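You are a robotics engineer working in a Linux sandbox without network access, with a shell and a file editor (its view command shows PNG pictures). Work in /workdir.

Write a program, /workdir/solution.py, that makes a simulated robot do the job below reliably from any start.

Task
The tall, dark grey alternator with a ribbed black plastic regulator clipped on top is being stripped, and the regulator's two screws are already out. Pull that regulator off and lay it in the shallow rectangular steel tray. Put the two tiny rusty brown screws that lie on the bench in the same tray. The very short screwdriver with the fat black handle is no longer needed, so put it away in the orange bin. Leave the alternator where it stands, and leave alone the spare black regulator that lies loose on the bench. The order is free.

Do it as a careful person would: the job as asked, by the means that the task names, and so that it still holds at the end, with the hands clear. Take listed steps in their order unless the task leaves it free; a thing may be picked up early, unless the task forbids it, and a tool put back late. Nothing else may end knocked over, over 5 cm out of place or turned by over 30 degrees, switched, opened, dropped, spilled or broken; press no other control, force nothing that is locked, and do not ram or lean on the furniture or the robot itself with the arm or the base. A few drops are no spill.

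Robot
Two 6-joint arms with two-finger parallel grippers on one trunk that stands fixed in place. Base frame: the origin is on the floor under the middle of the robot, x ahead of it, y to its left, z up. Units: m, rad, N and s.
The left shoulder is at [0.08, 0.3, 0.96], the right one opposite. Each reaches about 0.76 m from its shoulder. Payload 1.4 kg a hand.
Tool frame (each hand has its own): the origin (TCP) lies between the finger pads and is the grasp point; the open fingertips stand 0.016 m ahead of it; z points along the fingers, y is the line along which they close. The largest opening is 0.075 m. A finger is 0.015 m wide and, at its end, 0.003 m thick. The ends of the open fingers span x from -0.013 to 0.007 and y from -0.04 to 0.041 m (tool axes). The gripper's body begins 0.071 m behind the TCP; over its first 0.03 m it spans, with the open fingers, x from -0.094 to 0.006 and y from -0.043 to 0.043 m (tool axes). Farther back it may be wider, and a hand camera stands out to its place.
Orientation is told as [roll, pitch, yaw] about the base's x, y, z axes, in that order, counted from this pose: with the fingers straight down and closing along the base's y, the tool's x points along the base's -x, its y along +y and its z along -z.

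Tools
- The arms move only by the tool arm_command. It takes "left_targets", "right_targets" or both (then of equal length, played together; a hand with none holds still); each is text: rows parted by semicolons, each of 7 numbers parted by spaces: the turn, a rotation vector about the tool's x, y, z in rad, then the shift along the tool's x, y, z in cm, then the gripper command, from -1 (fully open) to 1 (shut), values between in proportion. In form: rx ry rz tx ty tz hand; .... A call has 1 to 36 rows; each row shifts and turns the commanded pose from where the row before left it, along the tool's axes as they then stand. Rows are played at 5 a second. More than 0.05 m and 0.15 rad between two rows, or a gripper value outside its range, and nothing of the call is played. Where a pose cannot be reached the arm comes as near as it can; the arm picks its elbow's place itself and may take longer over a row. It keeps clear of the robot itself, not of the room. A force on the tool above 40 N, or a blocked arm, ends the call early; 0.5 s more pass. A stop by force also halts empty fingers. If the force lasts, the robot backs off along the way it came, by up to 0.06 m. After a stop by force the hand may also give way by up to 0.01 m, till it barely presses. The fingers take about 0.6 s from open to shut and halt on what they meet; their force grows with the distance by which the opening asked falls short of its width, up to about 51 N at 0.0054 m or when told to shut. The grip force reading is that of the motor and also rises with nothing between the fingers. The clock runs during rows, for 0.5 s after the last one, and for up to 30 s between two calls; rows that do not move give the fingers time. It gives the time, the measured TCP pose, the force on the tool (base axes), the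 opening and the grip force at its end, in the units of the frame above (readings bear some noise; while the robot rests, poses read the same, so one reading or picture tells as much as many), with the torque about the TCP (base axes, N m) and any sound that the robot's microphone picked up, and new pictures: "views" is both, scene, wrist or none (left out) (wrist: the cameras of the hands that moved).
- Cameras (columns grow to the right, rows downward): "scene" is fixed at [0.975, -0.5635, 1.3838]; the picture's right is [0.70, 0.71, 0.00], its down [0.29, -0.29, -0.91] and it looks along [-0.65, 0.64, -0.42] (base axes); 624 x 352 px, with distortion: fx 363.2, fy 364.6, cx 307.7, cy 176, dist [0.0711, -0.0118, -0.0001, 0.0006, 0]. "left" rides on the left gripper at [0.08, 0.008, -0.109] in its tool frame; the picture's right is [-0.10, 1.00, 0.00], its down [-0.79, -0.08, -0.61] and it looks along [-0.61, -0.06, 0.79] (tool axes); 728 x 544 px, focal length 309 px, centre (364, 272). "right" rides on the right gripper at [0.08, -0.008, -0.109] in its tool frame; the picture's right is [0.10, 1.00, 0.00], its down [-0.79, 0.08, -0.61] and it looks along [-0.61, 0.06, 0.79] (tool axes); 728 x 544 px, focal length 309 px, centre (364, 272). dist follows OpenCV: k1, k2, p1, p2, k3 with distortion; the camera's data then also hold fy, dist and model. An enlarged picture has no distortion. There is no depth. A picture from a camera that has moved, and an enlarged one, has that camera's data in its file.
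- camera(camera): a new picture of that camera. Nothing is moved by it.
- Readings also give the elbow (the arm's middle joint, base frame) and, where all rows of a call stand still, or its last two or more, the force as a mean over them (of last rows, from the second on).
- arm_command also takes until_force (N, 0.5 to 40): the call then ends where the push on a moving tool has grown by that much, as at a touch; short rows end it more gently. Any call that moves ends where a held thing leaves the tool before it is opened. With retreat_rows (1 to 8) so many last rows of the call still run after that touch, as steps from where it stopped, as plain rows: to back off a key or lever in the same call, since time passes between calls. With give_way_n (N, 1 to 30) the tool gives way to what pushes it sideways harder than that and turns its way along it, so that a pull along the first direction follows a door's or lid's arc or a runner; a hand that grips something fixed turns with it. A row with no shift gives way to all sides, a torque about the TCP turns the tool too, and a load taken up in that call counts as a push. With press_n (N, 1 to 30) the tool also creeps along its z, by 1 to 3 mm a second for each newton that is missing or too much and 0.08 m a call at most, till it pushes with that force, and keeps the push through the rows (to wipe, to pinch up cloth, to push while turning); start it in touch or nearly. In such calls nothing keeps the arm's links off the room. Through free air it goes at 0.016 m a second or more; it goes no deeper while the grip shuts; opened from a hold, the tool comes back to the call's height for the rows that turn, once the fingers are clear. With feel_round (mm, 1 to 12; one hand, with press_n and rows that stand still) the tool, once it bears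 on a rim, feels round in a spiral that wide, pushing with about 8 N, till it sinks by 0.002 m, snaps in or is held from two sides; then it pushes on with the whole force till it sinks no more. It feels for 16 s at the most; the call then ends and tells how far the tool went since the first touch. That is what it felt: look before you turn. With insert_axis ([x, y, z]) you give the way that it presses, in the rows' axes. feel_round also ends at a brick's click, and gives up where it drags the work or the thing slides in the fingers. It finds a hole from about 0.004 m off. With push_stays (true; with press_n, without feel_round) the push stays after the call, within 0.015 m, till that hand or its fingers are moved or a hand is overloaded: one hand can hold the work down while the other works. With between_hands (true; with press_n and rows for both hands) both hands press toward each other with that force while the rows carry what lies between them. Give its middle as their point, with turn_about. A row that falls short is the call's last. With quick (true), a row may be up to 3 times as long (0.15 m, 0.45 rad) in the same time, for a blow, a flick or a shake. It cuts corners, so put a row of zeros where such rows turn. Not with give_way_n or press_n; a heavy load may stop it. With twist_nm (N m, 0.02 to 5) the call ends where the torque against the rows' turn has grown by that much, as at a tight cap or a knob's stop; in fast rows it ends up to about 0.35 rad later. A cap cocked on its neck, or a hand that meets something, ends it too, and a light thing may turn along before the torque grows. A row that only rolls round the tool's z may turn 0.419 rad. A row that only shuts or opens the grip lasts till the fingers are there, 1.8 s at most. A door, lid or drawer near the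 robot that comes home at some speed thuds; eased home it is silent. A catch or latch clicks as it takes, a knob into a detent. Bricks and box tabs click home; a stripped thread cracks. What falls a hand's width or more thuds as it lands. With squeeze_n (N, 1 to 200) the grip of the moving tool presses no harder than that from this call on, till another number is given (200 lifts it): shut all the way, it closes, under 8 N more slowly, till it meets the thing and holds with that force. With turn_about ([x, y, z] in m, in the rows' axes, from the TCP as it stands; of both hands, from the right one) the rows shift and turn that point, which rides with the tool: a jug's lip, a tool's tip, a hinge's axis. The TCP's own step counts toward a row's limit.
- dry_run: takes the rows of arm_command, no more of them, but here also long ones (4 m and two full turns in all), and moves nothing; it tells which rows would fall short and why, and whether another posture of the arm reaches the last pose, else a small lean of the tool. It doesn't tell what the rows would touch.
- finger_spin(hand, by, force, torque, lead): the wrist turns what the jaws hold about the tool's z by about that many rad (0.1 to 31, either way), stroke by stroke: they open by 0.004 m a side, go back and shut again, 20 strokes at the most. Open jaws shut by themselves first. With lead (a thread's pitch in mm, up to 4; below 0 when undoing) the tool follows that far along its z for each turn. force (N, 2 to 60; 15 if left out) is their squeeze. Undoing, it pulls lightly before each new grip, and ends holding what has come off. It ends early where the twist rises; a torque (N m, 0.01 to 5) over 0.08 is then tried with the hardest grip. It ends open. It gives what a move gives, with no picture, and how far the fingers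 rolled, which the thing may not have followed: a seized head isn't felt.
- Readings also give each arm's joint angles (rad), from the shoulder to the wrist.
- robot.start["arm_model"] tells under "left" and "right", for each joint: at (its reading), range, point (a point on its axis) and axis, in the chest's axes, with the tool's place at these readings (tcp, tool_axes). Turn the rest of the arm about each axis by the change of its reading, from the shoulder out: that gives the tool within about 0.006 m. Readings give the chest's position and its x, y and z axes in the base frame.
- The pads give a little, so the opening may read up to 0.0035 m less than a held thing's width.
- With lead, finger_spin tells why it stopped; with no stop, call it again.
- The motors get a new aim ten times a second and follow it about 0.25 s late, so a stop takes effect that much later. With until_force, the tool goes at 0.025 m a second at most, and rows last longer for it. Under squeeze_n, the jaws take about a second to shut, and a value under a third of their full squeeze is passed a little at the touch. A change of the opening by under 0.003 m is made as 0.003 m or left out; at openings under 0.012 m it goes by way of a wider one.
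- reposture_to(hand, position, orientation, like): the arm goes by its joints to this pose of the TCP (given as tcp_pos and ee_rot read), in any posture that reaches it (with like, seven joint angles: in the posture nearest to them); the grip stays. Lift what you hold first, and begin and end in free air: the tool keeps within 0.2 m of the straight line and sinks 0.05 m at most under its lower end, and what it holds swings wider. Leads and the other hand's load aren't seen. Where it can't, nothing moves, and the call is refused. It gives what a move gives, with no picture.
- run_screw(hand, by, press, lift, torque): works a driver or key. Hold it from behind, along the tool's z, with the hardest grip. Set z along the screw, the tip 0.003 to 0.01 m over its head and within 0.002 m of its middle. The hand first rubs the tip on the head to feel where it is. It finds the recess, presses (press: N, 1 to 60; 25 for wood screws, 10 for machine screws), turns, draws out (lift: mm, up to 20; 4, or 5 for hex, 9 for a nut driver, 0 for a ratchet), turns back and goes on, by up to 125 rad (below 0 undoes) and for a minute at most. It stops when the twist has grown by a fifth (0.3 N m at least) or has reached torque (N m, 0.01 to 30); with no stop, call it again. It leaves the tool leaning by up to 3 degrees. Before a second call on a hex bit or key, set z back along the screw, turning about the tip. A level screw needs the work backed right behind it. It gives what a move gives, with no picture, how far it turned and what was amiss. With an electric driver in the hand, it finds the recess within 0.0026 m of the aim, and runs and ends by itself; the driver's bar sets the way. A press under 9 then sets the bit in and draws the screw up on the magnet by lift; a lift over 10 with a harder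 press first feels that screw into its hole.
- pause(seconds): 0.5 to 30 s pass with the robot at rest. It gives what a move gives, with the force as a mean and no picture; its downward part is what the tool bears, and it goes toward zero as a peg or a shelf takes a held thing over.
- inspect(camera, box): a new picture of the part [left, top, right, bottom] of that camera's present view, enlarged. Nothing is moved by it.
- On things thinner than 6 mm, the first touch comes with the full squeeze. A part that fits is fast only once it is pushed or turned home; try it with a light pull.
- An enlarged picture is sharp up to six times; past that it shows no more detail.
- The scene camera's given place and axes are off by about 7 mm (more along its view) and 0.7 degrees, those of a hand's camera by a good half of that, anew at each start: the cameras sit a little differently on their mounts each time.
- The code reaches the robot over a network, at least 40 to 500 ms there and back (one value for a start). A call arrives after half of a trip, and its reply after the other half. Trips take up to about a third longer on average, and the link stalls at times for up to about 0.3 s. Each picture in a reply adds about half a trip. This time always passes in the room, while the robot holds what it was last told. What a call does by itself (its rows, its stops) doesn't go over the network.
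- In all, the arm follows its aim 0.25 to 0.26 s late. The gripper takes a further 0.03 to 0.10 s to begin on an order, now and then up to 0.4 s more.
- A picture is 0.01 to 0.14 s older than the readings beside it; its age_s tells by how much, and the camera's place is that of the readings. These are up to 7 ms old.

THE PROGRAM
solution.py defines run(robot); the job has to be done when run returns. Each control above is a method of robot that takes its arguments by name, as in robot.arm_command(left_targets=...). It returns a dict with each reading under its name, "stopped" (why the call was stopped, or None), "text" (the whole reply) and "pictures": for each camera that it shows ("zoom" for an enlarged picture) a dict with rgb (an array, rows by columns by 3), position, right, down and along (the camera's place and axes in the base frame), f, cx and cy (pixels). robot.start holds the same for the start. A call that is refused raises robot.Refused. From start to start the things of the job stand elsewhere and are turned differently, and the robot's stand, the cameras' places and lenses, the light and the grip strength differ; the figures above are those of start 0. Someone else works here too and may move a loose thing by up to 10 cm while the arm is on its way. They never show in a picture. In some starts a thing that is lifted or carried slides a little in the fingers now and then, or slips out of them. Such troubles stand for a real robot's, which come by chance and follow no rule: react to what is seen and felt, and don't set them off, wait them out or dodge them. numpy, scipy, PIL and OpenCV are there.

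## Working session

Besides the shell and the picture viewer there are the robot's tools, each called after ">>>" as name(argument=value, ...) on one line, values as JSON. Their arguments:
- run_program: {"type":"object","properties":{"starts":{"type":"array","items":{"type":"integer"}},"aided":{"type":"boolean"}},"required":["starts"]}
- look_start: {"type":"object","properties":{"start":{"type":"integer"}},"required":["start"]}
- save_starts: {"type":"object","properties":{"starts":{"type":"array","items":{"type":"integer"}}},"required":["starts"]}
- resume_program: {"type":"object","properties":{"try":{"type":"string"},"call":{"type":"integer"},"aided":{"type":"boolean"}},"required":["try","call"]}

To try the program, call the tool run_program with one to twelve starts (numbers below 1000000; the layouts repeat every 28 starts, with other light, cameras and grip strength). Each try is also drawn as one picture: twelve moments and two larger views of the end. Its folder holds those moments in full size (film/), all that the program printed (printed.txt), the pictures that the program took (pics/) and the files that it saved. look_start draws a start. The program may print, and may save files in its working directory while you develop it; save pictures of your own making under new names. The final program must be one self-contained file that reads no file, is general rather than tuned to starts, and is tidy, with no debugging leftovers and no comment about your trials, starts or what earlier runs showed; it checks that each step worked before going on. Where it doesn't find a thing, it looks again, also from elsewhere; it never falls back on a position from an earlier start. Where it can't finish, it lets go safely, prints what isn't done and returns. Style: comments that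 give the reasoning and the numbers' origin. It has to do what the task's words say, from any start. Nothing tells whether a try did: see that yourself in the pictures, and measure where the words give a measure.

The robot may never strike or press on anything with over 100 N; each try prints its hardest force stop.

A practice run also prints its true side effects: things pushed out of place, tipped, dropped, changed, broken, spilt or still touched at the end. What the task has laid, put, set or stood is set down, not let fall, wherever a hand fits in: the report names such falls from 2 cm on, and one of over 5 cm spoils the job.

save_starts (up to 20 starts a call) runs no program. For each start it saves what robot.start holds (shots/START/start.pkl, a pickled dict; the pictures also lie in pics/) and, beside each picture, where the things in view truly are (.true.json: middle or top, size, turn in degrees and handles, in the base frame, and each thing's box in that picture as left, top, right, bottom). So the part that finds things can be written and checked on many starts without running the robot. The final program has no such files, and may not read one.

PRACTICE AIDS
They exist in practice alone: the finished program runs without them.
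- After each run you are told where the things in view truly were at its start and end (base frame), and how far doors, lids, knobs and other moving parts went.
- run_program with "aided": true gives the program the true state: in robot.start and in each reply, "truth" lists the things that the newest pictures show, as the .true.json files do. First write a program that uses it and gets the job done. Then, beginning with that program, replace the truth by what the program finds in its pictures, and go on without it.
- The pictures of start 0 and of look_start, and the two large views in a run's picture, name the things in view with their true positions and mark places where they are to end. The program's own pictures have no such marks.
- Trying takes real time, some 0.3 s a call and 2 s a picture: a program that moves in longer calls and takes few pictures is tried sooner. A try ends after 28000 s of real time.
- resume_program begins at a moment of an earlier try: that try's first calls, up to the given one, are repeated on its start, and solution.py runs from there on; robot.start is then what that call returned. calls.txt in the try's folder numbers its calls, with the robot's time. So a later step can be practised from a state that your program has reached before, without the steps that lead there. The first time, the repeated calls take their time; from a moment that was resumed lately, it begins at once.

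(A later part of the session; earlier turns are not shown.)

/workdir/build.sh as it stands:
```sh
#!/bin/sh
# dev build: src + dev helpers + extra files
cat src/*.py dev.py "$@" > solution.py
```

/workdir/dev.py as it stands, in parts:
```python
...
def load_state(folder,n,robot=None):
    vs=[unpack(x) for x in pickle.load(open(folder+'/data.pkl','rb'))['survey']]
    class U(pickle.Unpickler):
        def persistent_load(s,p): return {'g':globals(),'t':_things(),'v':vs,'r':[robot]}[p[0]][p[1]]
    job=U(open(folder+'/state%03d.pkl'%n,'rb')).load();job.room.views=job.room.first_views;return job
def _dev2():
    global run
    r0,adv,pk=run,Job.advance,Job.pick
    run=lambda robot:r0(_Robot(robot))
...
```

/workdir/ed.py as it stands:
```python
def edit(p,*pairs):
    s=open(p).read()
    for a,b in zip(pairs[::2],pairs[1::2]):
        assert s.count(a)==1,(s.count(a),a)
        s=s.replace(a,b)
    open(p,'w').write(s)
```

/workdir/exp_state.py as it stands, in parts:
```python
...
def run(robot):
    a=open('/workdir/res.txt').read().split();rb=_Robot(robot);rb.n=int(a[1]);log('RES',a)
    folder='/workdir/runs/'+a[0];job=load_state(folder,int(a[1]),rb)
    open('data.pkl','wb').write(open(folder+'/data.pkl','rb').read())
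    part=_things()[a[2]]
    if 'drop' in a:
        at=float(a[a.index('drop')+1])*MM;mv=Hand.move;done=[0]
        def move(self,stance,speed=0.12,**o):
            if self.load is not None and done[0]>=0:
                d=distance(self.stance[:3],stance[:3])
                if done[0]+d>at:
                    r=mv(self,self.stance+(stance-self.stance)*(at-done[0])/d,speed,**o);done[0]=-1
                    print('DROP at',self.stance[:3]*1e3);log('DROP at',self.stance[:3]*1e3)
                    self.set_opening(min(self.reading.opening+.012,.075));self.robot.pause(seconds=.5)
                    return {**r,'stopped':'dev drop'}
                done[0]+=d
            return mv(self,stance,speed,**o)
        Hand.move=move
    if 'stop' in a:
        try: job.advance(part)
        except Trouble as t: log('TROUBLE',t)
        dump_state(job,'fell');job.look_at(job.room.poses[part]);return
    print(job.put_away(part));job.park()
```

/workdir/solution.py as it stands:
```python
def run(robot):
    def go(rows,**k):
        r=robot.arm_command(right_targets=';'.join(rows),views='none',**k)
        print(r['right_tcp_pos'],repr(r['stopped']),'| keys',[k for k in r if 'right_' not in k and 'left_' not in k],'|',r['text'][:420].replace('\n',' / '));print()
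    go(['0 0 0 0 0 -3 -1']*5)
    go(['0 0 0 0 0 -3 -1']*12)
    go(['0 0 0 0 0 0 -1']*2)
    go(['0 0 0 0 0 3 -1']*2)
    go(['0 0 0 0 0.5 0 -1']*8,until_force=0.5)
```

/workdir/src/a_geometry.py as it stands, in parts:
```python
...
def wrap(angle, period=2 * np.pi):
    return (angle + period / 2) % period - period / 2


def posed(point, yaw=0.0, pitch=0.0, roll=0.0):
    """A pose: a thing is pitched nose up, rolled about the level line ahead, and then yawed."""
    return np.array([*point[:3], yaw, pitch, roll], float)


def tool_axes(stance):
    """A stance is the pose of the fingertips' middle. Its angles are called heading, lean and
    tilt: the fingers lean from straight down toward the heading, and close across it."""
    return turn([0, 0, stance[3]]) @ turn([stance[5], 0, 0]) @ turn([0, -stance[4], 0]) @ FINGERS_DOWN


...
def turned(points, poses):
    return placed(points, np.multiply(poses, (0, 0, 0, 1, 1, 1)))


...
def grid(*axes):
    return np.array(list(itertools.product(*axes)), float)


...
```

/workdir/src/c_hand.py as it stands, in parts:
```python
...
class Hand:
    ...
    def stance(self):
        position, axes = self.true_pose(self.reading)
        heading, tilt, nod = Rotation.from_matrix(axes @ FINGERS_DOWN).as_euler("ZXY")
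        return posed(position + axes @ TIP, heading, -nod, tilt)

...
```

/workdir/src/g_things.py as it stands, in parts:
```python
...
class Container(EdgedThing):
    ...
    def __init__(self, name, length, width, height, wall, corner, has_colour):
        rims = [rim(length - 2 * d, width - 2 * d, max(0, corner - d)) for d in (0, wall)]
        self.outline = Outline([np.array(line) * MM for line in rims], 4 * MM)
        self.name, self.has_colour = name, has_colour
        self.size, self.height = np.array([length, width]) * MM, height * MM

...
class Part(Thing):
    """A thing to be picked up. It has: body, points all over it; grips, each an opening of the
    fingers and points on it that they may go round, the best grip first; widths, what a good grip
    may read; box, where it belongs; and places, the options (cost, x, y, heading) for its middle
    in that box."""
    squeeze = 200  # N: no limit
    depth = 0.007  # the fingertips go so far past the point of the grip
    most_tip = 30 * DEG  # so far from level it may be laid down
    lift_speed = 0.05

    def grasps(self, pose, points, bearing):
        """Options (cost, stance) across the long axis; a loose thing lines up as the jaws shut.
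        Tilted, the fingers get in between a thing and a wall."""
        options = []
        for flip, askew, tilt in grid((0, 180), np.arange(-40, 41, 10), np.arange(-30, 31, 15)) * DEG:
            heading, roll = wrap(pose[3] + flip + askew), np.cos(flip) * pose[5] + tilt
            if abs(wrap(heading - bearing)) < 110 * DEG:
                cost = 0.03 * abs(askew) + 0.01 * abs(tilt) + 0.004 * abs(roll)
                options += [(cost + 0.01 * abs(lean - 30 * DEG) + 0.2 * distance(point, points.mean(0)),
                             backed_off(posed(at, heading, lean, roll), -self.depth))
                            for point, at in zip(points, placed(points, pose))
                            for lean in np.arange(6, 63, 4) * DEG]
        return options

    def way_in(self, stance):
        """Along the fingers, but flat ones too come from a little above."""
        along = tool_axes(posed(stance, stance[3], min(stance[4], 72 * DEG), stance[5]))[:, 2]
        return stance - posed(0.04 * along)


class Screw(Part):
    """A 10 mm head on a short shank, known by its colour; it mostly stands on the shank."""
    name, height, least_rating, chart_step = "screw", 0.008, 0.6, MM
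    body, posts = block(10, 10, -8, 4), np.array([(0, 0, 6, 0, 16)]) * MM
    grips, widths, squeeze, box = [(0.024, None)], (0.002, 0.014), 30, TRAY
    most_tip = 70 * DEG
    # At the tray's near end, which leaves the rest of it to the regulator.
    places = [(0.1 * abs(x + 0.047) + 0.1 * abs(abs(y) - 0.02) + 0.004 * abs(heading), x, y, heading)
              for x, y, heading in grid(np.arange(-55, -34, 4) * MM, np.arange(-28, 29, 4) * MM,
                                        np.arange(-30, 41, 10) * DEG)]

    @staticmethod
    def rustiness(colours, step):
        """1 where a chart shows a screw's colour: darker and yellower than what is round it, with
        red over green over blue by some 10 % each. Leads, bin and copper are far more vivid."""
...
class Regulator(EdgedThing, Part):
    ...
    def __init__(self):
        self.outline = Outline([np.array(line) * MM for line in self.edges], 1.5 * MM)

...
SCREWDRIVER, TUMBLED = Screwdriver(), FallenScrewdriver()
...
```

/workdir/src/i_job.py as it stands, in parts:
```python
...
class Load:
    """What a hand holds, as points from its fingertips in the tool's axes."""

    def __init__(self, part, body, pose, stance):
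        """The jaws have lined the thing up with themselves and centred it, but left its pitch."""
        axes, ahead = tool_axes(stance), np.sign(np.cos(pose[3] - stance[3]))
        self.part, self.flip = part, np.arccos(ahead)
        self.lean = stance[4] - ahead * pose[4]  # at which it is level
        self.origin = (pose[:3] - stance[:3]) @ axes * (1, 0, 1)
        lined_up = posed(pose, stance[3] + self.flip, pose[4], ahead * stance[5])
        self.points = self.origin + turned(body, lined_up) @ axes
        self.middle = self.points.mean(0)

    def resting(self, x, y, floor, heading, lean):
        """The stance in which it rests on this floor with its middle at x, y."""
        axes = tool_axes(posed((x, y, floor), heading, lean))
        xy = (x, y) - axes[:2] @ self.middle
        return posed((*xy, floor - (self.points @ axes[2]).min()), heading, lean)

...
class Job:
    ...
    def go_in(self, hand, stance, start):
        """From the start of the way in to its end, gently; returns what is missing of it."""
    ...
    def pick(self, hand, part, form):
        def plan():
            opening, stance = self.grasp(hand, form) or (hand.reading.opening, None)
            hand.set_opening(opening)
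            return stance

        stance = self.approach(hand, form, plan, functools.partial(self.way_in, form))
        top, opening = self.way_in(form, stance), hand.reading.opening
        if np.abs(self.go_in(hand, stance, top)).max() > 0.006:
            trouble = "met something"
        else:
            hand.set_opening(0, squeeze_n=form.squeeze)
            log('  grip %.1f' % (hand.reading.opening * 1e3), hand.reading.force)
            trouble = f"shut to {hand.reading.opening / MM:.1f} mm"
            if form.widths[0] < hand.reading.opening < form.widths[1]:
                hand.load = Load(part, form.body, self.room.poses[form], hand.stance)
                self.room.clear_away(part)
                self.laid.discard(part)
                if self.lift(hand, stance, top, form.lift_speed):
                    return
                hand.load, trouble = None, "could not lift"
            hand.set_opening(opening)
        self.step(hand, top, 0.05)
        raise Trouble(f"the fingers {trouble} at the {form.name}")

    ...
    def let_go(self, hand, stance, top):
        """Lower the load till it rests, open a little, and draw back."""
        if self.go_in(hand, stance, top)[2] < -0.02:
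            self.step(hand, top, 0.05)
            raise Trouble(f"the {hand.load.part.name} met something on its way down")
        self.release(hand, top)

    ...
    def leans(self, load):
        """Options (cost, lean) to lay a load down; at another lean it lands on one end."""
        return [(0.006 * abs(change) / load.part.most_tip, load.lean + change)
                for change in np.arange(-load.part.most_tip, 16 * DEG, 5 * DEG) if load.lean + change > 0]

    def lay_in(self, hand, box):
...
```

View /workdir/v/a.png

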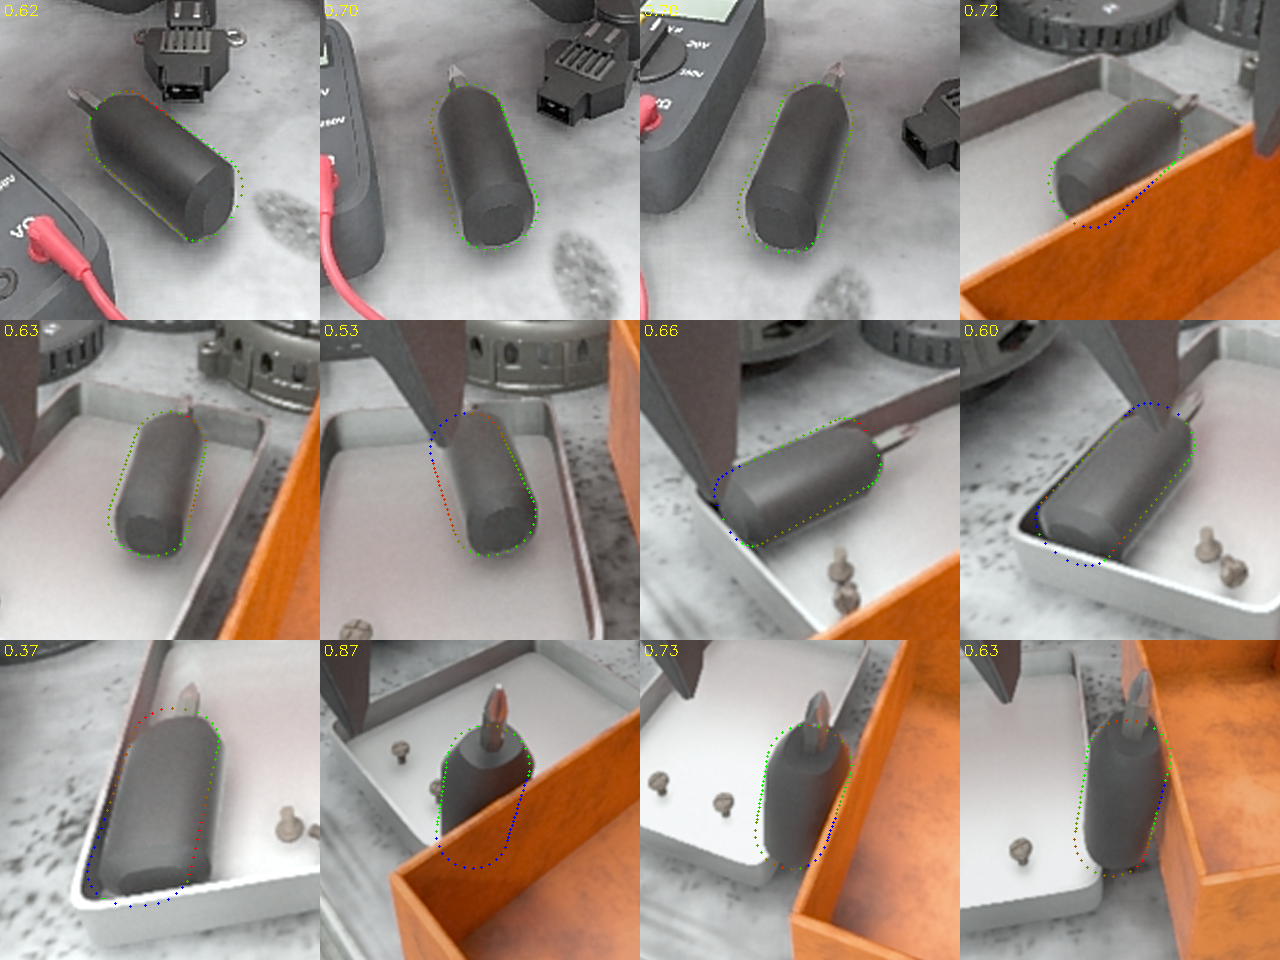

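```bash
cd /workdir && cat > /tmp/e.py <<'EOF'
import sys,re;sys.path.insert(0,'/workdir')
from ed import edit
edit('src/g_things.py','''    most_tip = 30 * DEG  # so far from level it may be laid down
''','''    most_tip, tip_cost = 30 * DEG, 0.011  # how far from level it may be laid down; cost per rad
    blade = np.zeros((0, 3))  # points where it may or may not stick out further
''','''    most_tip = 70 * DEG
''','''    most_tip, tip_cost = 70 * DEG, 0.005
''','''        for flip, askew, tilt in grid((0, 180), np.arange(-40, 41, 10), np.arange(-30, 31, 15)) * DEG:
            heading, roll = wrap(pose[3] + flip + askew), np.cos(flip) * pose[5] + tilt
            if abs(wrap(heading - bearing)) < 110 * DEG:
                cost = 0.03 * abs(askew) + 0.01 * abs(tilt) + 0.004 * abs(roll)
''','''        for swing, tilt in grid(np.arange(0, 360, 10), np.arange(-30, 31, 15)) * DEG:
            heading, roll = wrap(pose[3] + swing), np.sign(np.cos(swing)) * pose[5] + tilt
            askew = np.arcsin(turned([(1, 0, 0)], pose)[0] @ tool_axes(posed(pose, heading, 0, roll))[:, 1])
            if abs(wrap(heading - bearing)) < 110 * DEG and abs(askew) < 41 * DEG:
                cost = 0.03 * abs(askew) + 0.01 * abs(tilt) + 0.004 * abs(roll)
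''')
edit('src/i_job.py','''    def __init__(self, part, body, pose, stance):
        """The jaws have lined the thing up with themselves and centred it, but left its pitch."""
        axes, ahead = tool_axes(stance), np.sign(np.cos(pose[3] - stance[3]))
        self.part, self.flip = part, np.arccos(ahead)
        self.lean = stance[4] - ahead * pose[4]  # at which it is level
        self.origin = (pose[:3] - stance[:3]) @ axes * (1, 0, 1)
        lined_up = posed(pose, stance[3] + self.flip, pose[4], ahead * stance[5])
        self.points = self.origin + turned(body, lined_up) @ axes
        self.middle = self.points.mean(0)
''','''    def __init__(self, part, form, pose, stance):
        """The jaws have lined the thing up with themselves and centred it, but left its pitch."""
        axes, swing = tool_axes(stance), np.cos(pose[3] - stance[3])
        ahead, pitch = np.sign(swing), np.arctan2(np.sin(pose[4]), np.cos(pose[4]) * abs(swing))
        self.part, self.flip = part, np.arccos(ahead)
        self.lean = stance[4] - ahead * pitch  # at which it is level
        self.origin = (pose[:3] - stance[:3]) @ axes * (1, 0, 1)
        lined_up = posed(pose, stance[3] + self.flip, pitch, ahead * stance[5])
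        self.body, blade = (self.origin + turned(p, lined_up) @ axes for p in (form.body, form.blade))
        self.points, self.middle = np.r_[self.body, blade], self.body.mean(0)
''','floor - (self.points @ axes[2]).min()','floor - (self.body @ axes[2]).min()',
'Load(part, form.body, self.room','Load(part, form, self.room',
'''        return [(0.006 * abs(change) / load.part.most_tip, load.lean + change)
                for change in np.arange(-load.part.most_tip, 16 * DEG, 5 * DEG) if load.lean + change > 0]
''','''        tips = [(abs(wrap(change, np.pi)), load.lean + change) for change in np.arange(-180, 180, 5) * DEG]
        return [(load.part.tip_cost * tip, lean) for tip, lean in tips
                if 0 < lean < 72 * DEG and tip < load.part.most_tip + DEG]
''','''        if self.go_in(hand, stance, top)[2] < -0.02:
''','''        lowest = [(points @ tool_axes(stance)[2]).min() for points in (hand.load.points, hand.load.body)]
        if self.go_in(hand, stance, top)[2] < -0.02 - np.ptp(lowest):  # a blade may touch first
''')
edit('exp_state.py',"a=open('/workdir/res.txt').read().split();","L=open('/workdir/res.txt').read().strip().split('\\n');open('/workdir/res.txt','w').write('\\n'.join(L[1:]));a=L[0].split();print(a);")
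EOF
python /tmp/e.py; ./build.sh exp_state.py; grep STATE runs/028_start2[56]/log.txt | grep 'picked screwd'; cat > res.txt <<'EOF'
028_start24 151 SCREWDRIVER drop 100 stop
028_start24 151 SCREWDRIVER drop 150 stop
028_start24 151 SCREWDRIVER drop 175 stop
028_start24 151 SCREWDRIVER drop 200 stop
028_start23 190 SCREWDRIVER drop 125 stop
028_start23 190 SCREWDRIVER drop 165 stop
028_start23 190 SCREWDRIVER drop 188 stop
028_start23 133 SCREWDRIVER drop 200 stop
EOF
```

```text
runs/028_start25/log.txt:STATE 119 picked screwdriver left
runs/028_start25/log.txt:STATE 159 picked screwdriver right
runs/028_start26/log.txt:STATE 251 picked screwdriver left
runs/028_start26/log.txt:STATE 286 picked screwdriver right
```

>>> resume_program(try="028_start24", call=151)

```text
start 24: the program crashed; ended at 281 s after 0 calls; force stops 0; side effects: stubby screwdriver is still touched; picture: runs/030_start24/film.png
truly, at the start (base frame, m): worn regulator middle [0.548, 0.036, 1.022], turned -78.0 degrees; regulator screw middle [0.46, -0.118, 0.886], turned -35.0 degrees; steel parts tray middle [0.56, -0.125, 0.891], turned 0.0 degrees; regulator screw middle [0.467, -0.07, 0.886], turned -102.0 degrees; stubby screwdriver middle [0.595, 0.237, 0.896], turned -90.0 degrees; orange parts bin middle [0.54, -0.25, 0.915], turned 0.0 degrees; red test lead middle [0.451, 0.185, 0.831]; red tool tin middle [0.521, 0.413, 0.892], turned -19.0 degrees; cross bit middle [0.513, 0.424, 0.89], turned -105.0 degrees; black test lead middle [0.451, 0.154, 0.806]; red test probe middle [0.484, 0.151, 0.885], turned -22.0 degrees; multimeter dial middle [0.603, 0.312, 0.915], turned to 0.0 degrees (shut -100.0, open 100.0); digital multimeter middle [0.612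, 0.313, 0.901], turned -86.0 degrees; red tin lid middle [0.541, 0.469, 0.892], turned to 180.0 degrees (shut 0.0, open 180.0); black test probe middle [0.519, 0.089, 0.885], turned -26.0 degrees; cross-peen hammer middle [0.51, -0.535, 0.894], turned -102.0 degrees
truly, at the end (base frame, m): worn regulator middle [0.548, 0.036, 1.022], turned -78.0 degrees; steel parts tray top [0.56, -0.125, 0.883], turned 0.0 degrees; regulator screw middle [0.509, -0.105, 0.888], turned 52.0 degrees; steel parts tray middle [0.56, -0.125, 0.891], turned 0.0 degrees; regulator screw middle [0.515, -0.141, 0.89], turned -82.0 degrees; stubby screwdriver middle [0.477, -0.047, 0.922], turned -99.0 degrees; orange parts bin middle [0.54, -0.25, 0.915], turned 0.0 degrees; black test probe middle [0.519, 0.089, 0.885], turned -26.0 degrees; dirty alternator middle [0.575, 0.042, 0.956], turned -78.0 degrees; red test probe middle [0.484, 0.151, 0.885], turned -22.0 degrees; black test lead middle [0.451, 0.154, 0.806]; vented cover middle [0.689, -0.005, 0.891], turned -82.0 degrees; red test lead middle [0.451, 0.185, 0.831]; small nut middle [0.704, 0.06, 0.882], turned -90.0 degrees; spare regulator middle [0.637, 0.166, 0.894], turned -138.0 degrees; small bench drawer middle [0.594, -0.225, 0.753], slid to 0.0 (shut 0.0, open 0.32)
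truly, parts that move: multimeter dial turns from -100 (shut) to 100 (open) degrees: 0 at the start, 0 to 0 on the way, 0 at the end; red tin lid turns from 0 (shut) to 180 (open) degrees: 180 at the start, 180 to 180 on the way, 180 at the end; small bench drawer slides from 0 (shut) to 320 (open) mm: 0 at the start, 0 to 0 on the way, 0 at the end
['028_start24', '151', 'SCREWDRIVER', 'drop', '100', 'stop']
Traceback (most recent call last):
  File "solution.py", line 1757, in run
    try: job.advance(part)
         ~~~~~~~~~~~^^^^^^
  File "solution.py", line 1732, in advance
    def advance(job,part): dump_state(job,'advance '+part.name);return adv(job,part)
                                                                       ~~~^^^^^^^^^^
  File "solution.py", line 1629, in advance
    self.lay_in(hand, part.box)
    ~~~~~~~~~~~^^^^^^^^^^^^^^^^
  File "solution.py", line 1570, in lay_in
    stance = self.approach(hand, box, plan, box.way_in)
  File "solution.py", line 1468, in approach
    before, stance = dict(poses), plan()
                                  ~~~~^^
  File "solution.py", line 1558, in plan
    options = [(cost + more, hand.load.resting(*placed([(x, y, 0)], pose)[0, :2], floor,
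                             ~~~~~~~~~~~~~~~~~^^^^^^^^^^^^^^^^^^^^^^^^^^^^^^^^^^^^^^^^^^
  File "solution.py", line 1275, in resting
    return posed((*xy, floor - (self.body @ axes[2]).min()), heading, lean)
                                ^^^^^^^^^
AttributeError: 'Load' object has no attribute 'body'
```

```bash
cd /workdir && python - <<'EOF'
from ed import edit
edit('dev.py',"job.room.views=job.room.first_views;return job","""job.room.views=job.room.first_views
    for h in job.hands:
        if h.load is not None and not hasattr(h.load,'body'): h.load.body=h.load.points[:len(h.load.part.body)]
    return job""")
EOF
./build.sh exp_state.py; sed -i '1i 028_start24 151 SCREWDRIVER drop 100 stop' res.txt; cat res.txt | wc -l
```

```text
7
```

>>> resume_program(try="028_start24", call=151)

```text
start 24: the program ran to its end; ended at 298 s after 11 calls; force stops 0; side effects: stubby screwdriver is still touched; picture: runs/031_start24/film.png
truly, at the start (base frame, m): worn regulator middle [0.548, 0.036, 1.022], turned -78.0 degrees; regulator screw middle [0.46, -0.118, 0.886], turned -35.0 degrees; steel parts tray middle [0.56, -0.125, 0.891], turned 0.0 degrees; regulator screw middle [0.467, -0.07, 0.886], turned -102.0 degrees; stubby screwdriver middle [0.595, 0.237, 0.896], turned -90.0 degrees; orange parts bin middle [0.54, -0.25, 0.915], turned 0.0 degrees; red test lead middle [0.451, 0.185, 0.831]; red tool tin middle [0.521, 0.413, 0.892], turned -19.0 degrees; cross bit middle [0.513, 0.424, 0.89], turned -105.0 degrees; black test lead middle [0.451, 0.154, 0.806]; red test probe middle [0.484, 0.151, 0.885], turned -22.0 degrees; multimeter dial middle [0.603, 0.312, 0.915], turned to 0.0 degrees (shut -100.0, open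 100.0); digital multimeter middle [0.612, 0.313, 0.901], turned -86.0 degrees; red tin lid middle [0.541, 0.469, 0.892], turned to 180.0 degrees (shut 0.0, open 180.0); black test probe middle [0.519, 0.089, 0.885], turned -26.0 degrees; cross-peen hammer middle [0.51, -0.535, 0.894], turned -102.0 degrees
truly, at the end (base frame, m): worn regulator middle [0.548, 0.036, 1.022], turned -78.0 degrees; steel parts tray top [0.56, -0.125, 0.883], turned 0.0 degrees; regulator screw middle [0.509, -0.105, 0.888], turned 52.0 degrees; steel parts tray middle [0.56, -0.125, 0.891], turned 0.0 degrees; regulator screw middle [0.515, -0.141, 0.89], turned -82.0 degrees; stubby screwdriver middle [0.396, -0.047, 0.978], turned 68.0 degrees; orange parts bin middle [0.54, -0.25, 0.915], turned 0.0 degrees; dirty alternator middle [0.575, 0.042, 0.956], turned -78.0 degrees; black test probe middle [0.519, 0.089, 0.885], turned -26.0 degrees; red test probe middle [0.484, 0.151, 0.885], turned -22.0 degrees; cross bit middle [0.513, 0.41, 0.89], turned -103.0 degrees; cross bit middle [0.513, 0.424, 0.89], turned -105.0 degrees; red tool tin middle [0.521, 0.413, 0.892], turned -19.0 degrees; black test lead middle [0.451, 0.154, 0.806]; vented cover middle [0.689, -0.005, 0.891], turned -82.0 degrees; red test lead middle [0.451, 0.185, 0.831]
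truly, parts that move: multimeter dial turns from -100 (shut) to 100 (open) degrees: 0 at the start, 0 to 0 on the way, 0 at the end; red tin lid turns from 0 (shut) to 180 (open) degrees: 180 at the start, 180 to 180 on the way, 180 at the end; small bench drawer slides from 0 (shut) to 320 (open) mm: 0 at the start, 0 to 0 on the way, 0 at the end
['028_start24', '151', 'SCREWDRIVER', 'drop', '100', 'stop']
DROP at [ 477.8 -116.7  937.9]
```

>>> resume_program(try="028_start24", call=151)

```text
start 24: the program ran to its end; ended at 300 s after 12 calls; force stops 0; side effects: stubby screwdriver was dropped, not set down; stubby screwdriver was let fall 6 cm into its place; picture: runs/032_start24/film.png
truly, at the start (base frame, m): worn regulator middle [0.548, 0.036, 1.022], turned -78.0 degrees; regulator screw middle [0.46, -0.118, 0.886], turned -35.0 degrees; steel parts tray middle [0.56, -0.125, 0.891], turned 0.0 degrees; regulator screw middle [0.467, -0.07, 0.886], turned -102.0 degrees; stubby screwdriver middle [0.595, 0.237, 0.896], turned -90.0 degrees; orange parts bin middle [0.54, -0.25, 0.915], turned 0.0 degrees; red test lead middle [0.451, 0.185, 0.831]; red tool tin middle [0.521, 0.413, 0.892], turned -19.0 degrees; cross bit middle [0.513, 0.424, 0.89], turned -105.0 degrees; black test lead middle [0.451, 0.154, 0.806]; red test probe middle [0.484, 0.151, 0.885], turned -22.0 degrees; multimeter dial middle [0.603, 0.312, 0.915], turned to 0.0 degrees (shut -100.0, open 100.0); digital multimeter middle [0.612, 0.313, 0.901], turned -86.0 degrees; red tin lid middle [0.541, 0.469, 0.892], turned to 180.0 degrees (shut 0.0, open 180.0); black test probe middle [0.519, 0.089, 0.885], turned -26.0 degrees; cross-peen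 hammer middle [0.51, -0.535, 0.894], turned -102.0 degrees
truly, at the end (base frame, m): worn regulator middle [0.548, 0.036, 1.022], turned -78.0 degrees; steel parts tray top [0.56, -0.125, 0.883], turned 0.0 degrees; regulator screw middle [0.509, -0.105, 0.888], turned 53.0 degrees; steel parts tray middle [0.56, -0.125, 0.891], turned 0.0 degrees; regulator screw middle [0.497, -0.113, 0.888], turned -142.0 degrees; stubby screwdriver middle [0.538, -0.151, 0.898], turned 5.0 degrees; orange parts bin middle [0.54, -0.251, 0.915], turned 1.0 degrees; dirty alternator middle [0.575, 0.042, 0.956], turned -78.0 degrees; black test probe middle [0.519, 0.089, 0.885], turned -26.0 degrees; cross bit middle [0.513, 0.41, 0.89], turned -103.0 degrees; red test probe middle [0.484, 0.151, 0.885], turned -22.0 degrees; rear housing middle [0.735, -0.178, 0.917], turned 98.0 degrees; cross bit middle [0.513, 0.424, 0.89], turned -105.0 degrees; red tool tin middle [0.521, 0.413, 0.892], turned -19.0 degrees; vented cover middle [0.689, -0.005, 0.891], turned -82.0 degrees; small bench drawer middle [0.594, -0.225, 0.753], slid to 0.0 (shut 0.0, open 0.32)
truly, parts that move: multimeter dial turns from -100 (shut) to 100 (open) degrees: 0 at the start, 0 to 0 on the way, 0 at the end; red tin lid turns from 0 (shut) to 180 (open) degrees: 180 at the start, 180 to 180 on the way, 180 at the end; small bench drawer slides from 0 (shut) to 320 (open) mm: 0 at the start, 0 to 0 on the way, 0 at the end
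['028_start24', '151', 'SCREWDRIVER', 'drop', '150', 'stop']
DROP at [ 492.  -160.2  959.9]
```

>>> resume_program(try="028_start24", call=151)

```text
start 24: the program ran to its end; ended at 300 s after 12 calls; force stops 0; side effects: stubby screwdriver is still touched; picture: runs/033_start24/film.png
truly, at the start (base frame, m): worn regulator middle [0.548, 0.036, 1.022], turned -78.0 degrees; regulator screw middle [0.46, -0.118, 0.886], turned -35.0 degrees; steel parts tray middle [0.56, -0.125, 0.891], turned 0.0 degrees; regulator screw middle [0.467, -0.07, 0.886], turned -102.0 degrees; stubby screwdriver middle [0.595, 0.237, 0.896], turned -90.0 degrees; orange parts bin middle [0.54, -0.25, 0.915], turned 0.0 degrees; red test lead middle [0.451, 0.185, 0.831]; red tool tin middle [0.521, 0.413, 0.892], turned -19.0 degrees; cross bit middle [0.513, 0.424, 0.89], turned -105.0 degrees; black test lead middle [0.451, 0.154, 0.806]; red test probe middle [0.484, 0.151, 0.885], turned -22.0 degrees; multimeter dial middle [0.603, 0.312, 0.915], turned to 0.0 degrees (shut -100.0, open 100.0); digital multimeter middle [0.612, 0.313, 0.901], turned -86.0 degrees; red tin lid middle [0.541, 0.469, 0.892], turned to 180.0 degrees (shut 0.0, open 180.0); black test probe middle [0.519, 0.089, 0.885], turned -26.0 degrees; cross-peen hammer middle [0.51, -0.535, 0.894], turned -102.0 degrees
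truly, at the end (base frame, m): worn regulator middle [0.548, 0.036, 1.022], turned -78.0 degrees; steel parts tray top [0.56, -0.124, 0.883], turned -1.0 degrees; regulator screw middle [0.509, -0.104, 0.888], turned 52.0 degrees; steel parts tray middle [0.56, -0.124, 0.891], turned -1.0 degrees; regulator screw middle [0.515, -0.14, 0.89], turned -82.0 degrees; stubby screwdriver middle [0.098, -0.165, 0.07], turned -172.0 degrees; orange parts bin middle [0.539, -0.262, 0.915], turned 5.0 degrees; dirty alternator middle [0.575, 0.042, 0.956], turned -78.0 degrees; rear housing middle [0.735, -0.178, 0.917], turned 98.0 degrees; cross bit middle [0.513, 0.41, 0.89], turned -103.0 degrees; cross-peen hammer middle [0.51, -0.535, 0.894], turned -102.0 degrees; red test probe middle [0.484, 0.151, 0.885], turned -22.0 degrees; black test probe middle [0.519, 0.089, 0.885], turned -26.0 degrees; cross bit middle [0.513, 0.424, 0.89], turned -105.0 degrees; red tool tin middle [0.521, 0.413, 0.892], turned -19.0 degrees; small bench drawer middle [0.594, -0.225, 0.753], slid to 0.0 (shut 0.0, open 0.32)
truly, parts that move: multimeter dial turns from -100 (shut) to 100 (open) degrees: 0 at the start, 0 to 0 on the way, 0 at the end; red tin lid turns from 0 (shut) to 180 (open) degrees: 180 at the start, 180 to 180 on the way, 180 at the end; small bench drawer slides from 0 (shut) to 320 (open) mm: 0 at the start, 0 to 0 on the way, 0 at the end
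['028_start24', '151', 'SCREWDRIVER', 'drop', '175', 'stop']
DROP at [ 500.  -182.3  978.3]
```

>>> resume_program(try="028_start24", call=151)

```text
start 24: the program ran to its end; ended at 301 s after 13 calls; force stops 0; side effects: stubby screwdriver was dropped, not set down; stubby screwdriver was let fall 6 cm into its place; picture: runs/034_start24/film.png
truly, at the start (base frame, m): worn regulator middle [0.548, 0.036, 1.022], turned -78.0 degrees; regulator screw middle [0.46, -0.118, 0.886], turned -35.0 degrees; steel parts tray middle [0.56, -0.125, 0.891], turned 0.0 degrees; regulator screw middle [0.467, -0.07, 0.886], turned -102.0 degrees; stubby screwdriver middle [0.595, 0.237, 0.896], turned -90.0 degrees; orange parts bin middle [0.54, -0.25, 0.915], turned 0.0 degrees; red test lead middle [0.451, 0.185, 0.831]; red tool tin middle [0.521, 0.413, 0.892], turned -19.0 degrees; cross bit middle [0.513, 0.424, 0.89], turned -105.0 degrees; black test lead middle [0.451, 0.154, 0.806]; red test probe middle [0.484, 0.151, 0.885], turned -22.0 degrees; multimeter dial middle [0.603, 0.312, 0.915], turned to 0.0 degrees (shut -100.0, open 100.0); digital multimeter middle [0.612, 0.313, 0.901], turned -86.0 degrees; red tin lid middle [0.541, 0.469, 0.892], turned to 180.0 degrees (shut 0.0, open 180.0); black test probe middle [0.519, 0.089, 0.885], turned -26.0 degrees; cross-peen hammer middle [0.51, -0.535, 0.894], turned -102.0 degrees
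truly, at the end (base frame, m): worn regulator middle [0.548, 0.036, 1.022], turned -78.0 degrees; steel parts tray top [0.56, -0.125, 0.883], turned 0.0 degrees; regulator screw middle [0.509, -0.105, 0.888], turned 52.0 degrees; steel parts tray middle [0.56, -0.125, 0.891], turned 0.0 degrees; regulator screw middle [0.515, -0.141, 0.89], turned -82.0 degrees; stubby screwdriver middle [0.535, -0.231, 0.897], turned -4.0 degrees; orange parts bin middle [0.54, -0.25, 0.915], turned 0.0 degrees; dirty alternator middle [0.575, 0.042, 0.956], turned -78.0 degrees; cross-peen hammer middle [0.51, -0.535, 0.894], turned -102.0 degrees; rotor assembly middle [0.69, -0.35, 0.941], turned -108.0 degrees; rear housing middle [0.735, -0.178, 0.917], turned 98.0 degrees; cross bit middle [0.513, 0.41, 0.89], turned -103.0 degrees; small bench drawer middle [0.594, -0.225, 0.753], slid to 0.0 (shut 0.0, open 0.32); red test probe middle [0.484, 0.151, 0.885], turned -22.0 degrees; cross bit middle [0.513, 0.424, 0.89], turned -105.0 degrees; red tool tin middle [0.521, 0.413, 0.892], turned -19.0 degrees
truly, parts that move: multimeter dial turns from -100 (shut) to 100 (open) degrees: 0 at the start, 0 to 0 on the way, 0 at the end; red tin lid turns from 0 (shut) to 180 (open) degrees: 180 at the start, 180 to 180 on the way, 180 at the end; small bench drawer slides from 0 (shut) to 320 (open) mm: 0 at the start, 0 to 0 on the way, 0 at the end
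['028_start24', '151', 'SCREWDRIVER', 'drop', '200', 'stop']
DROP at [ 506.3 -203.5  985. ]
```

>>> resume_program(try="028_start23", call=190)

```text
start 23: the program ran to its end; ended at 339 s after 12 calls; force stops 0; side effects: stubby screwdriver was let fall 4 cm into its place; picture: runs/035_start23/film.png
truly, at the start (base frame, m): worn regulator middle [0.598, 0.036, 1.022], turned -78.0 degrees; steel parts tray top [0.61, -0.125, 0.883], turned 0.0 degrees; steel parts tray middle [0.61, -0.125, 0.891], turned 0.0 degrees; regulator screw middle [0.506, -0.095, 0.886], turned 151.0 degrees; stubby screwdriver middle [0.645, 0.237, 0.896], turned -90.0 degrees; orange parts bin middle [0.59, -0.25, 0.915], turned 0.0 degrees; red test lead middle [0.501, 0.185, 0.831]; black test lead middle [0.501, 0.154, 0.806]; red test probe middle [0.534, 0.151, 0.885], turned -22.0 degrees; red tool tin middle [0.571, 0.413, 0.892], turned -19.0 degrees; cross-peen hammer middle [0.56, -0.535, 0.894], turned -102.0 degrees; multimeter dial middle [0.653, 0.312, 0.915], turned to 0.0 degrees (shut -100.0, open 100.0); red tin lid middle [0.591, 0.469, 0.892], turned to 180.0 degrees (shut 0.0, open 180.0); digital multimeter middle [0.662, 0.313, 0.901], turned -86.0 degrees; black test probe middle [0.569, 0.089, 0.885], turned -26.0 degrees; small bench drawer middle [0.644, -0.225, 0.753], slid to 0.0 (shut 0.0, open 0.32)
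truly, at the end (base frame, m): worn regulator middle [0.598, 0.036, 1.022], turned -78.0 degrees; steel parts tray top [0.61, -0.126, 0.883], turned 0.0 degrees; regulator screw middle [0.568, -0.095, 0.888], turned -164.0 degrees; steel parts tray middle [0.61, -0.126, 0.891], turned 0.0 degrees; regulator screw middle [0.56, -0.108, 0.888], turned 108.0 degrees; stubby screwdriver middle [0.585, -0.148, 0.898], turned -18.0 degrees; orange parts bin middle [0.59, -0.25, 0.915], turned 0.0 degrees; dirty alternator middle [0.625, 0.042, 0.956], turned -78.0 degrees; black test probe middle [0.57, 0.088, 0.885], turned -27.0 degrees; vented cover middle [0.739, -0.005, 0.891], turned -82.0 degrees; red test probe middle [0.534, 0.151, 0.885], turned -23.0 degrees; rear housing middle [0.785, -0.178, 0.917], turned 98.0 degrees; small bench drawer middle [0.644, -0.225, 0.753], slid to 0.0 (shut 0.0, open 0.32); red test lead middle [0.501, 0.186, 0.831]; red tool tin middle [0.571, 0.413, 0.892], turned -19.0 degrees; cross-peen hammer middle [0.56, -0.535, 0.894], turned -102.0 degrees
truly, parts that move: multimeter dial turns from -100 (shut) to 100 (open) degrees: 0 at the start, 0 to 0 on the way, 0 at the end; red tin lid turns from 0 (shut) to 180 (open) degrees: 180 at the start, 180 to 180 on the way, 180 at the end; small bench drawer slides from 0 (shut) to 320 (open) mm: 0 at the start, 0 to 0 on the way, 0 at the end
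['028_start23', '190', 'SCREWDRIVER', 'drop', '125', 'stop']
DROP at [ 545.7 -136.3  943.4]
```

>>> resume_program(try="028_start23", call=190)

```text
start 23: the program ran to its end; ended at 341 s after 12 calls; force stops 0; side effects: stubby screwdriver on the floor; picture: runs/036_start23/film.png
truly, at the start (base frame, m): worn regulator middle [0.598, 0.036, 1.022], turned -78.0 degrees; steel parts tray top [0.61, -0.125, 0.883], turned 0.0 degrees; steel parts tray middle [0.61, -0.125, 0.891], turned 0.0 degrees; regulator screw middle [0.506, -0.095, 0.886], turned 151.0 degrees; stubby screwdriver middle [0.645, 0.237, 0.896], turned -90.0 degrees; orange parts bin middle [0.59, -0.25, 0.915], turned 0.0 degrees; red test lead middle [0.501, 0.185, 0.831]; black test lead middle [0.501, 0.154, 0.806]; red test probe middle [0.534, 0.151, 0.885], turned -22.0 degrees; red tool tin middle [0.571, 0.413, 0.892], turned -19.0 degrees; cross-peen hammer middle [0.56, -0.535, 0.894], turned -102.0 degrees; multimeter dial middle [0.653, 0.312, 0.915], turned to 0.0 degrees (shut -100.0, open 100.0); red tin lid middle [0.591, 0.469, 0.892], turned to 180.0 degrees (shut 0.0, open 180.0); digital multimeter middle [0.662, 0.313, 0.901], turned -86.0 degrees; black test probe middle [0.569, 0.089, 0.885], turned -26.0 degrees; small bench drawer middle [0.644, -0.225, 0.753], slid to 0.0 (shut 0.0, open 0.32)
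truly, at the end (base frame, m): worn regulator middle [0.598, 0.036, 1.022], turned -78.0 degrees; steel parts tray top [0.61, -0.125, 0.883], turned 0.0 degrees; regulator screw middle [0.563, -0.104, 0.89], turned 144.0 degrees; steel parts tray middle [0.61, -0.125, 0.891], turned 0.0 degrees; regulator screw middle [0.561, -0.14, 0.89], turned 125.0 degrees; stubby screwdriver middle [0.197, -0.197, 0.014], turned -166.0 degrees; orange parts bin middle [0.59, -0.25, 0.915], turned 0.0 degrees; dirty alternator middle [0.625, 0.042, 0.956], turned -78.0 degrees; black test probe middle [0.57, 0.088, 0.885], turned -27.0 degrees; rear housing middle [0.785, -0.178, 0.917], turned 98.0 degrees; small bench drawer middle [0.644, -0.225, 0.753], slid to 0.0 (shut 0.0, open 0.32); cross-peen hammer middle [0.56, -0.535, 0.894], turned -102.0 degrees; vented cover middle [0.739, -0.005, 0.891], turned -82.0 degrees; rotor assembly middle [0.74, -0.35, 0.941], turned -108.0 degrees; red test probe middle [0.534, 0.151, 0.885], turned -23.0 degrees; cross bit middle [0.563, 0.41, 0.89], turned -103.0 degrees
truly, parts that move: multimeter dial turns from -100 (shut) to 100 (open) degrees: 0 at the start, 0 to 0 on the way, 0 at the end; red tin lid turns from 0 (shut) to 180 (open) degrees: 180 at the start, 180 to 180 on the way, 180 at the end; small bench drawer slides from 0 (shut) to 320 (open) mm: 0 at the start, 0 to 0 on the way, 0 at the end
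['028_start23', '190', 'SCREWDRIVER', 'drop', '165', 'stop']
DROP at [ 556.6 -170.8  969.1]
```

>>> resume_program(try="028_start23", call=190)

```text
start 23: the program ran to its end; ended at 339 s after 12 calls; force stops 0; side effects: stubby screwdriver on the floor; stubby screwdriver was dropped, not set down; stubby screwdriver was let fall 92 cm into its place; picture: runs/037_start23/film.png
truly, at the start (base frame, m): worn regulator middle [0.598, 0.036, 1.022], turned -78.0 degrees; steel parts tray top [0.61, -0.125, 0.883], turned 0.0 degrees; steel parts tray middle [0.61, -0.125, 0.891], turned 0.0 degrees; regulator screw middle [0.506, -0.095, 0.886], turned 151.0 degrees; stubby screwdriver middle [0.645, 0.237, 0.896], turned -90.0 degrees; orange parts bin middle [0.59, -0.25, 0.915], turned 0.0 degrees; red test lead middle [0.501, 0.185, 0.831]; black test lead middle [0.501, 0.154, 0.806]; red test probe middle [0.534, 0.151, 0.885], turned -22.0 degrees; red tool tin middle [0.571, 0.413, 0.892], turned -19.0 degrees; cross-peen hammer middle [0.56, -0.535, 0.894], turned -102.0 degrees; multimeter dial middle [0.653, 0.312, 0.915], turned to 0.0 degrees (shut -100.0, open 100.0); red tin lid middle [0.591, 0.469, 0.892], turned to 180.0 degrees (shut 0.0, open 180.0); digital multimeter middle [0.662, 0.313, 0.901], turned -86.0 degrees; black test probe middle [0.569, 0.089, 0.885], turned -26.0 degrees; small bench drawer middle [0.644, -0.225, 0.753], slid to 0.0 (shut 0.0, open 0.32)
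truly, at the end (base frame, m): worn regulator middle [0.598, 0.036, 1.022], turned -78.0 degrees; steel parts tray top [0.61, -0.125, 0.883], turned 0.0 degrees; regulator screw middle [0.563, -0.104, 0.89], turned 144.0 degrees; steel parts tray middle [0.61, -0.125, 0.891], turned 0.0 degrees; regulator screw middle [0.561, -0.14, 0.89], turned 125.0 degrees; stubby screwdriver middle [0.256, -0.155, 0.014], turned -169.0 degrees; orange parts bin middle [0.59, -0.25, 0.915], turned 0.0 degrees; dirty alternator middle [0.625, 0.042, 0.956], turned -78.0 degrees; cross-peen hammer middle [0.56, -0.535, 0.894], turned -102.0 degrees; rear housing middle [0.785, -0.178, 0.917], turned 98.0 degrees; rotor assembly middle [0.74, -0.35, 0.941], turned -108.0 degrees; small bench drawer middle [0.644, -0.225, 0.753], slid to 0.0 (shut 0.0, open 0.32); black test probe middle [0.57, 0.088, 0.885], turned -27.0 degrees; vented cover middle [0.739, -0.005, 0.891], turned -82.0 degrees; red test probe middle [0.534, 0.151, 0.885], turned -23.0 degrees; cross bit middle [0.563, 0.41, 0.89], turned -103.0 degrees
truly, parts that move: multimeter dial turns from -100 (shut) to 100 (open) degrees: 0 at the start, 0 to 0 on the way, 0 at the end; red tin lid turns from 0 (shut) to 180 (open) degrees: 180 at the start, 180 to 180 on the way, 180 at the end; small bench drawer slides from 0 (shut) to 320 (open) mm: 0 at the start, 0 to 0 on the way, 0 at the end
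['028_start23', '190', 'SCREWDRIVER', 'drop', '188', 'stop']
DROP at [ 562.3 -191.4  977.9]
```

>>> resume_program(try="028_start23", call=133)

```text
start 23: the program ran to its end; ended at 262 s after 13 calls; force stops 0; side effects: stubby screwdriver on the floor; picture: runs/038_start23/film.png
truly, at the start (base frame, m): worn regulator middle [0.598, 0.036, 1.022], turned -78.0 degrees; steel parts tray top [0.61, -0.125, 0.883], turned 0.0 degrees; steel parts tray middle [0.61, -0.125, 0.891], turned 0.0 degrees; regulator screw middle [0.506, -0.095, 0.886], turned 151.0 degrees; stubby screwdriver middle [0.645, 0.237, 0.896], turned -90.0 degrees; orange parts bin middle [0.59, -0.25, 0.915], turned 0.0 degrees; red test lead middle [0.501, 0.185, 0.831]; black test lead middle [0.501, 0.154, 0.806]; red test probe middle [0.534, 0.151, 0.885], turned -22.0 degrees; red tool tin middle [0.571, 0.413, 0.892], turned -19.0 degrees; cross-peen hammer middle [0.56, -0.535, 0.894], turned -102.0 degrees; multimeter dial middle [0.653, 0.312, 0.915], turned to 0.0 degrees (shut -100.0, open 100.0); red tin lid middle [0.591, 0.469, 0.892], turned to 180.0 degrees (shut 0.0, open 180.0); digital multimeter middle [0.662, 0.313, 0.901], turned -86.0 degrees; black test probe middle [0.569, 0.089, 0.885], turned -26.0 degrees; small bench drawer middle [0.644, -0.225, 0.753], slid to 0.0 (shut 0.0, open 0.32)
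truly, at the end (base frame, m): worn regulator middle [0.598, 0.036, 1.022], turned -78.0 degrees; steel parts tray top [0.61, -0.125, 0.883], turned 0.0 degrees; regulator screw middle [0.563, -0.104, 0.89], turned 144.0 degrees; steel parts tray middle [0.61, -0.125, 0.891], turned 0.0 degrees; regulator screw middle [0.561, -0.14, 0.89], turned 125.0 degrees; stubby screwdriver middle [0.92, -0.242, 0.014], turned 86.0 degrees; orange parts bin middle [0.59, -0.25, 0.915], turned 0.0 degrees; red test probe middle [0.533, 0.151, 0.885], turned -24.0 degrees; black test probe middle [0.572, 0.084, 0.885], turned -31.0 degrees; dirty alternator middle [0.625, 0.042, 0.956], turned -78.0 degrees; red test lead middle [0.502, 0.187, 0.831]; black test lead middle [0.502, 0.155, 0.805]; spare regulator middle [0.687, 0.166, 0.894], turned -138.0 degrees; cross bit middle [0.563, 0.424, 0.89], turned -105.0 degrees; red tool tin middle [0.571, 0.413, 0.892], turned -19.0 degrees; vented cover middle [0.739, -0.005, 0.891], turned -82.0 degrees
truly, parts that move: multimeter dial turns from -100 (shut) to 100 (open) degrees: 0 at the start, 0 to 0 on the way, 0 at the end; red tin lid turns from 0 (shut) to 180 (open) degrees: 180 at the start, 180 to 180 on the way, 180 at the end; small bench drawer slides from 0 (shut) to 320 (open) mm: 0 at the start, 0 to 0 on the way, 0 at the end; wrench direction switch slides from -3 (shut) to 3 (open) mm: -3 at the start, -3 to -3 on the way, -3 at the end
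['028_start23', '133', 'SCREWDRIVER', 'drop', '200', 'stop']
DROP at [504.1  84.8 912.5]
```

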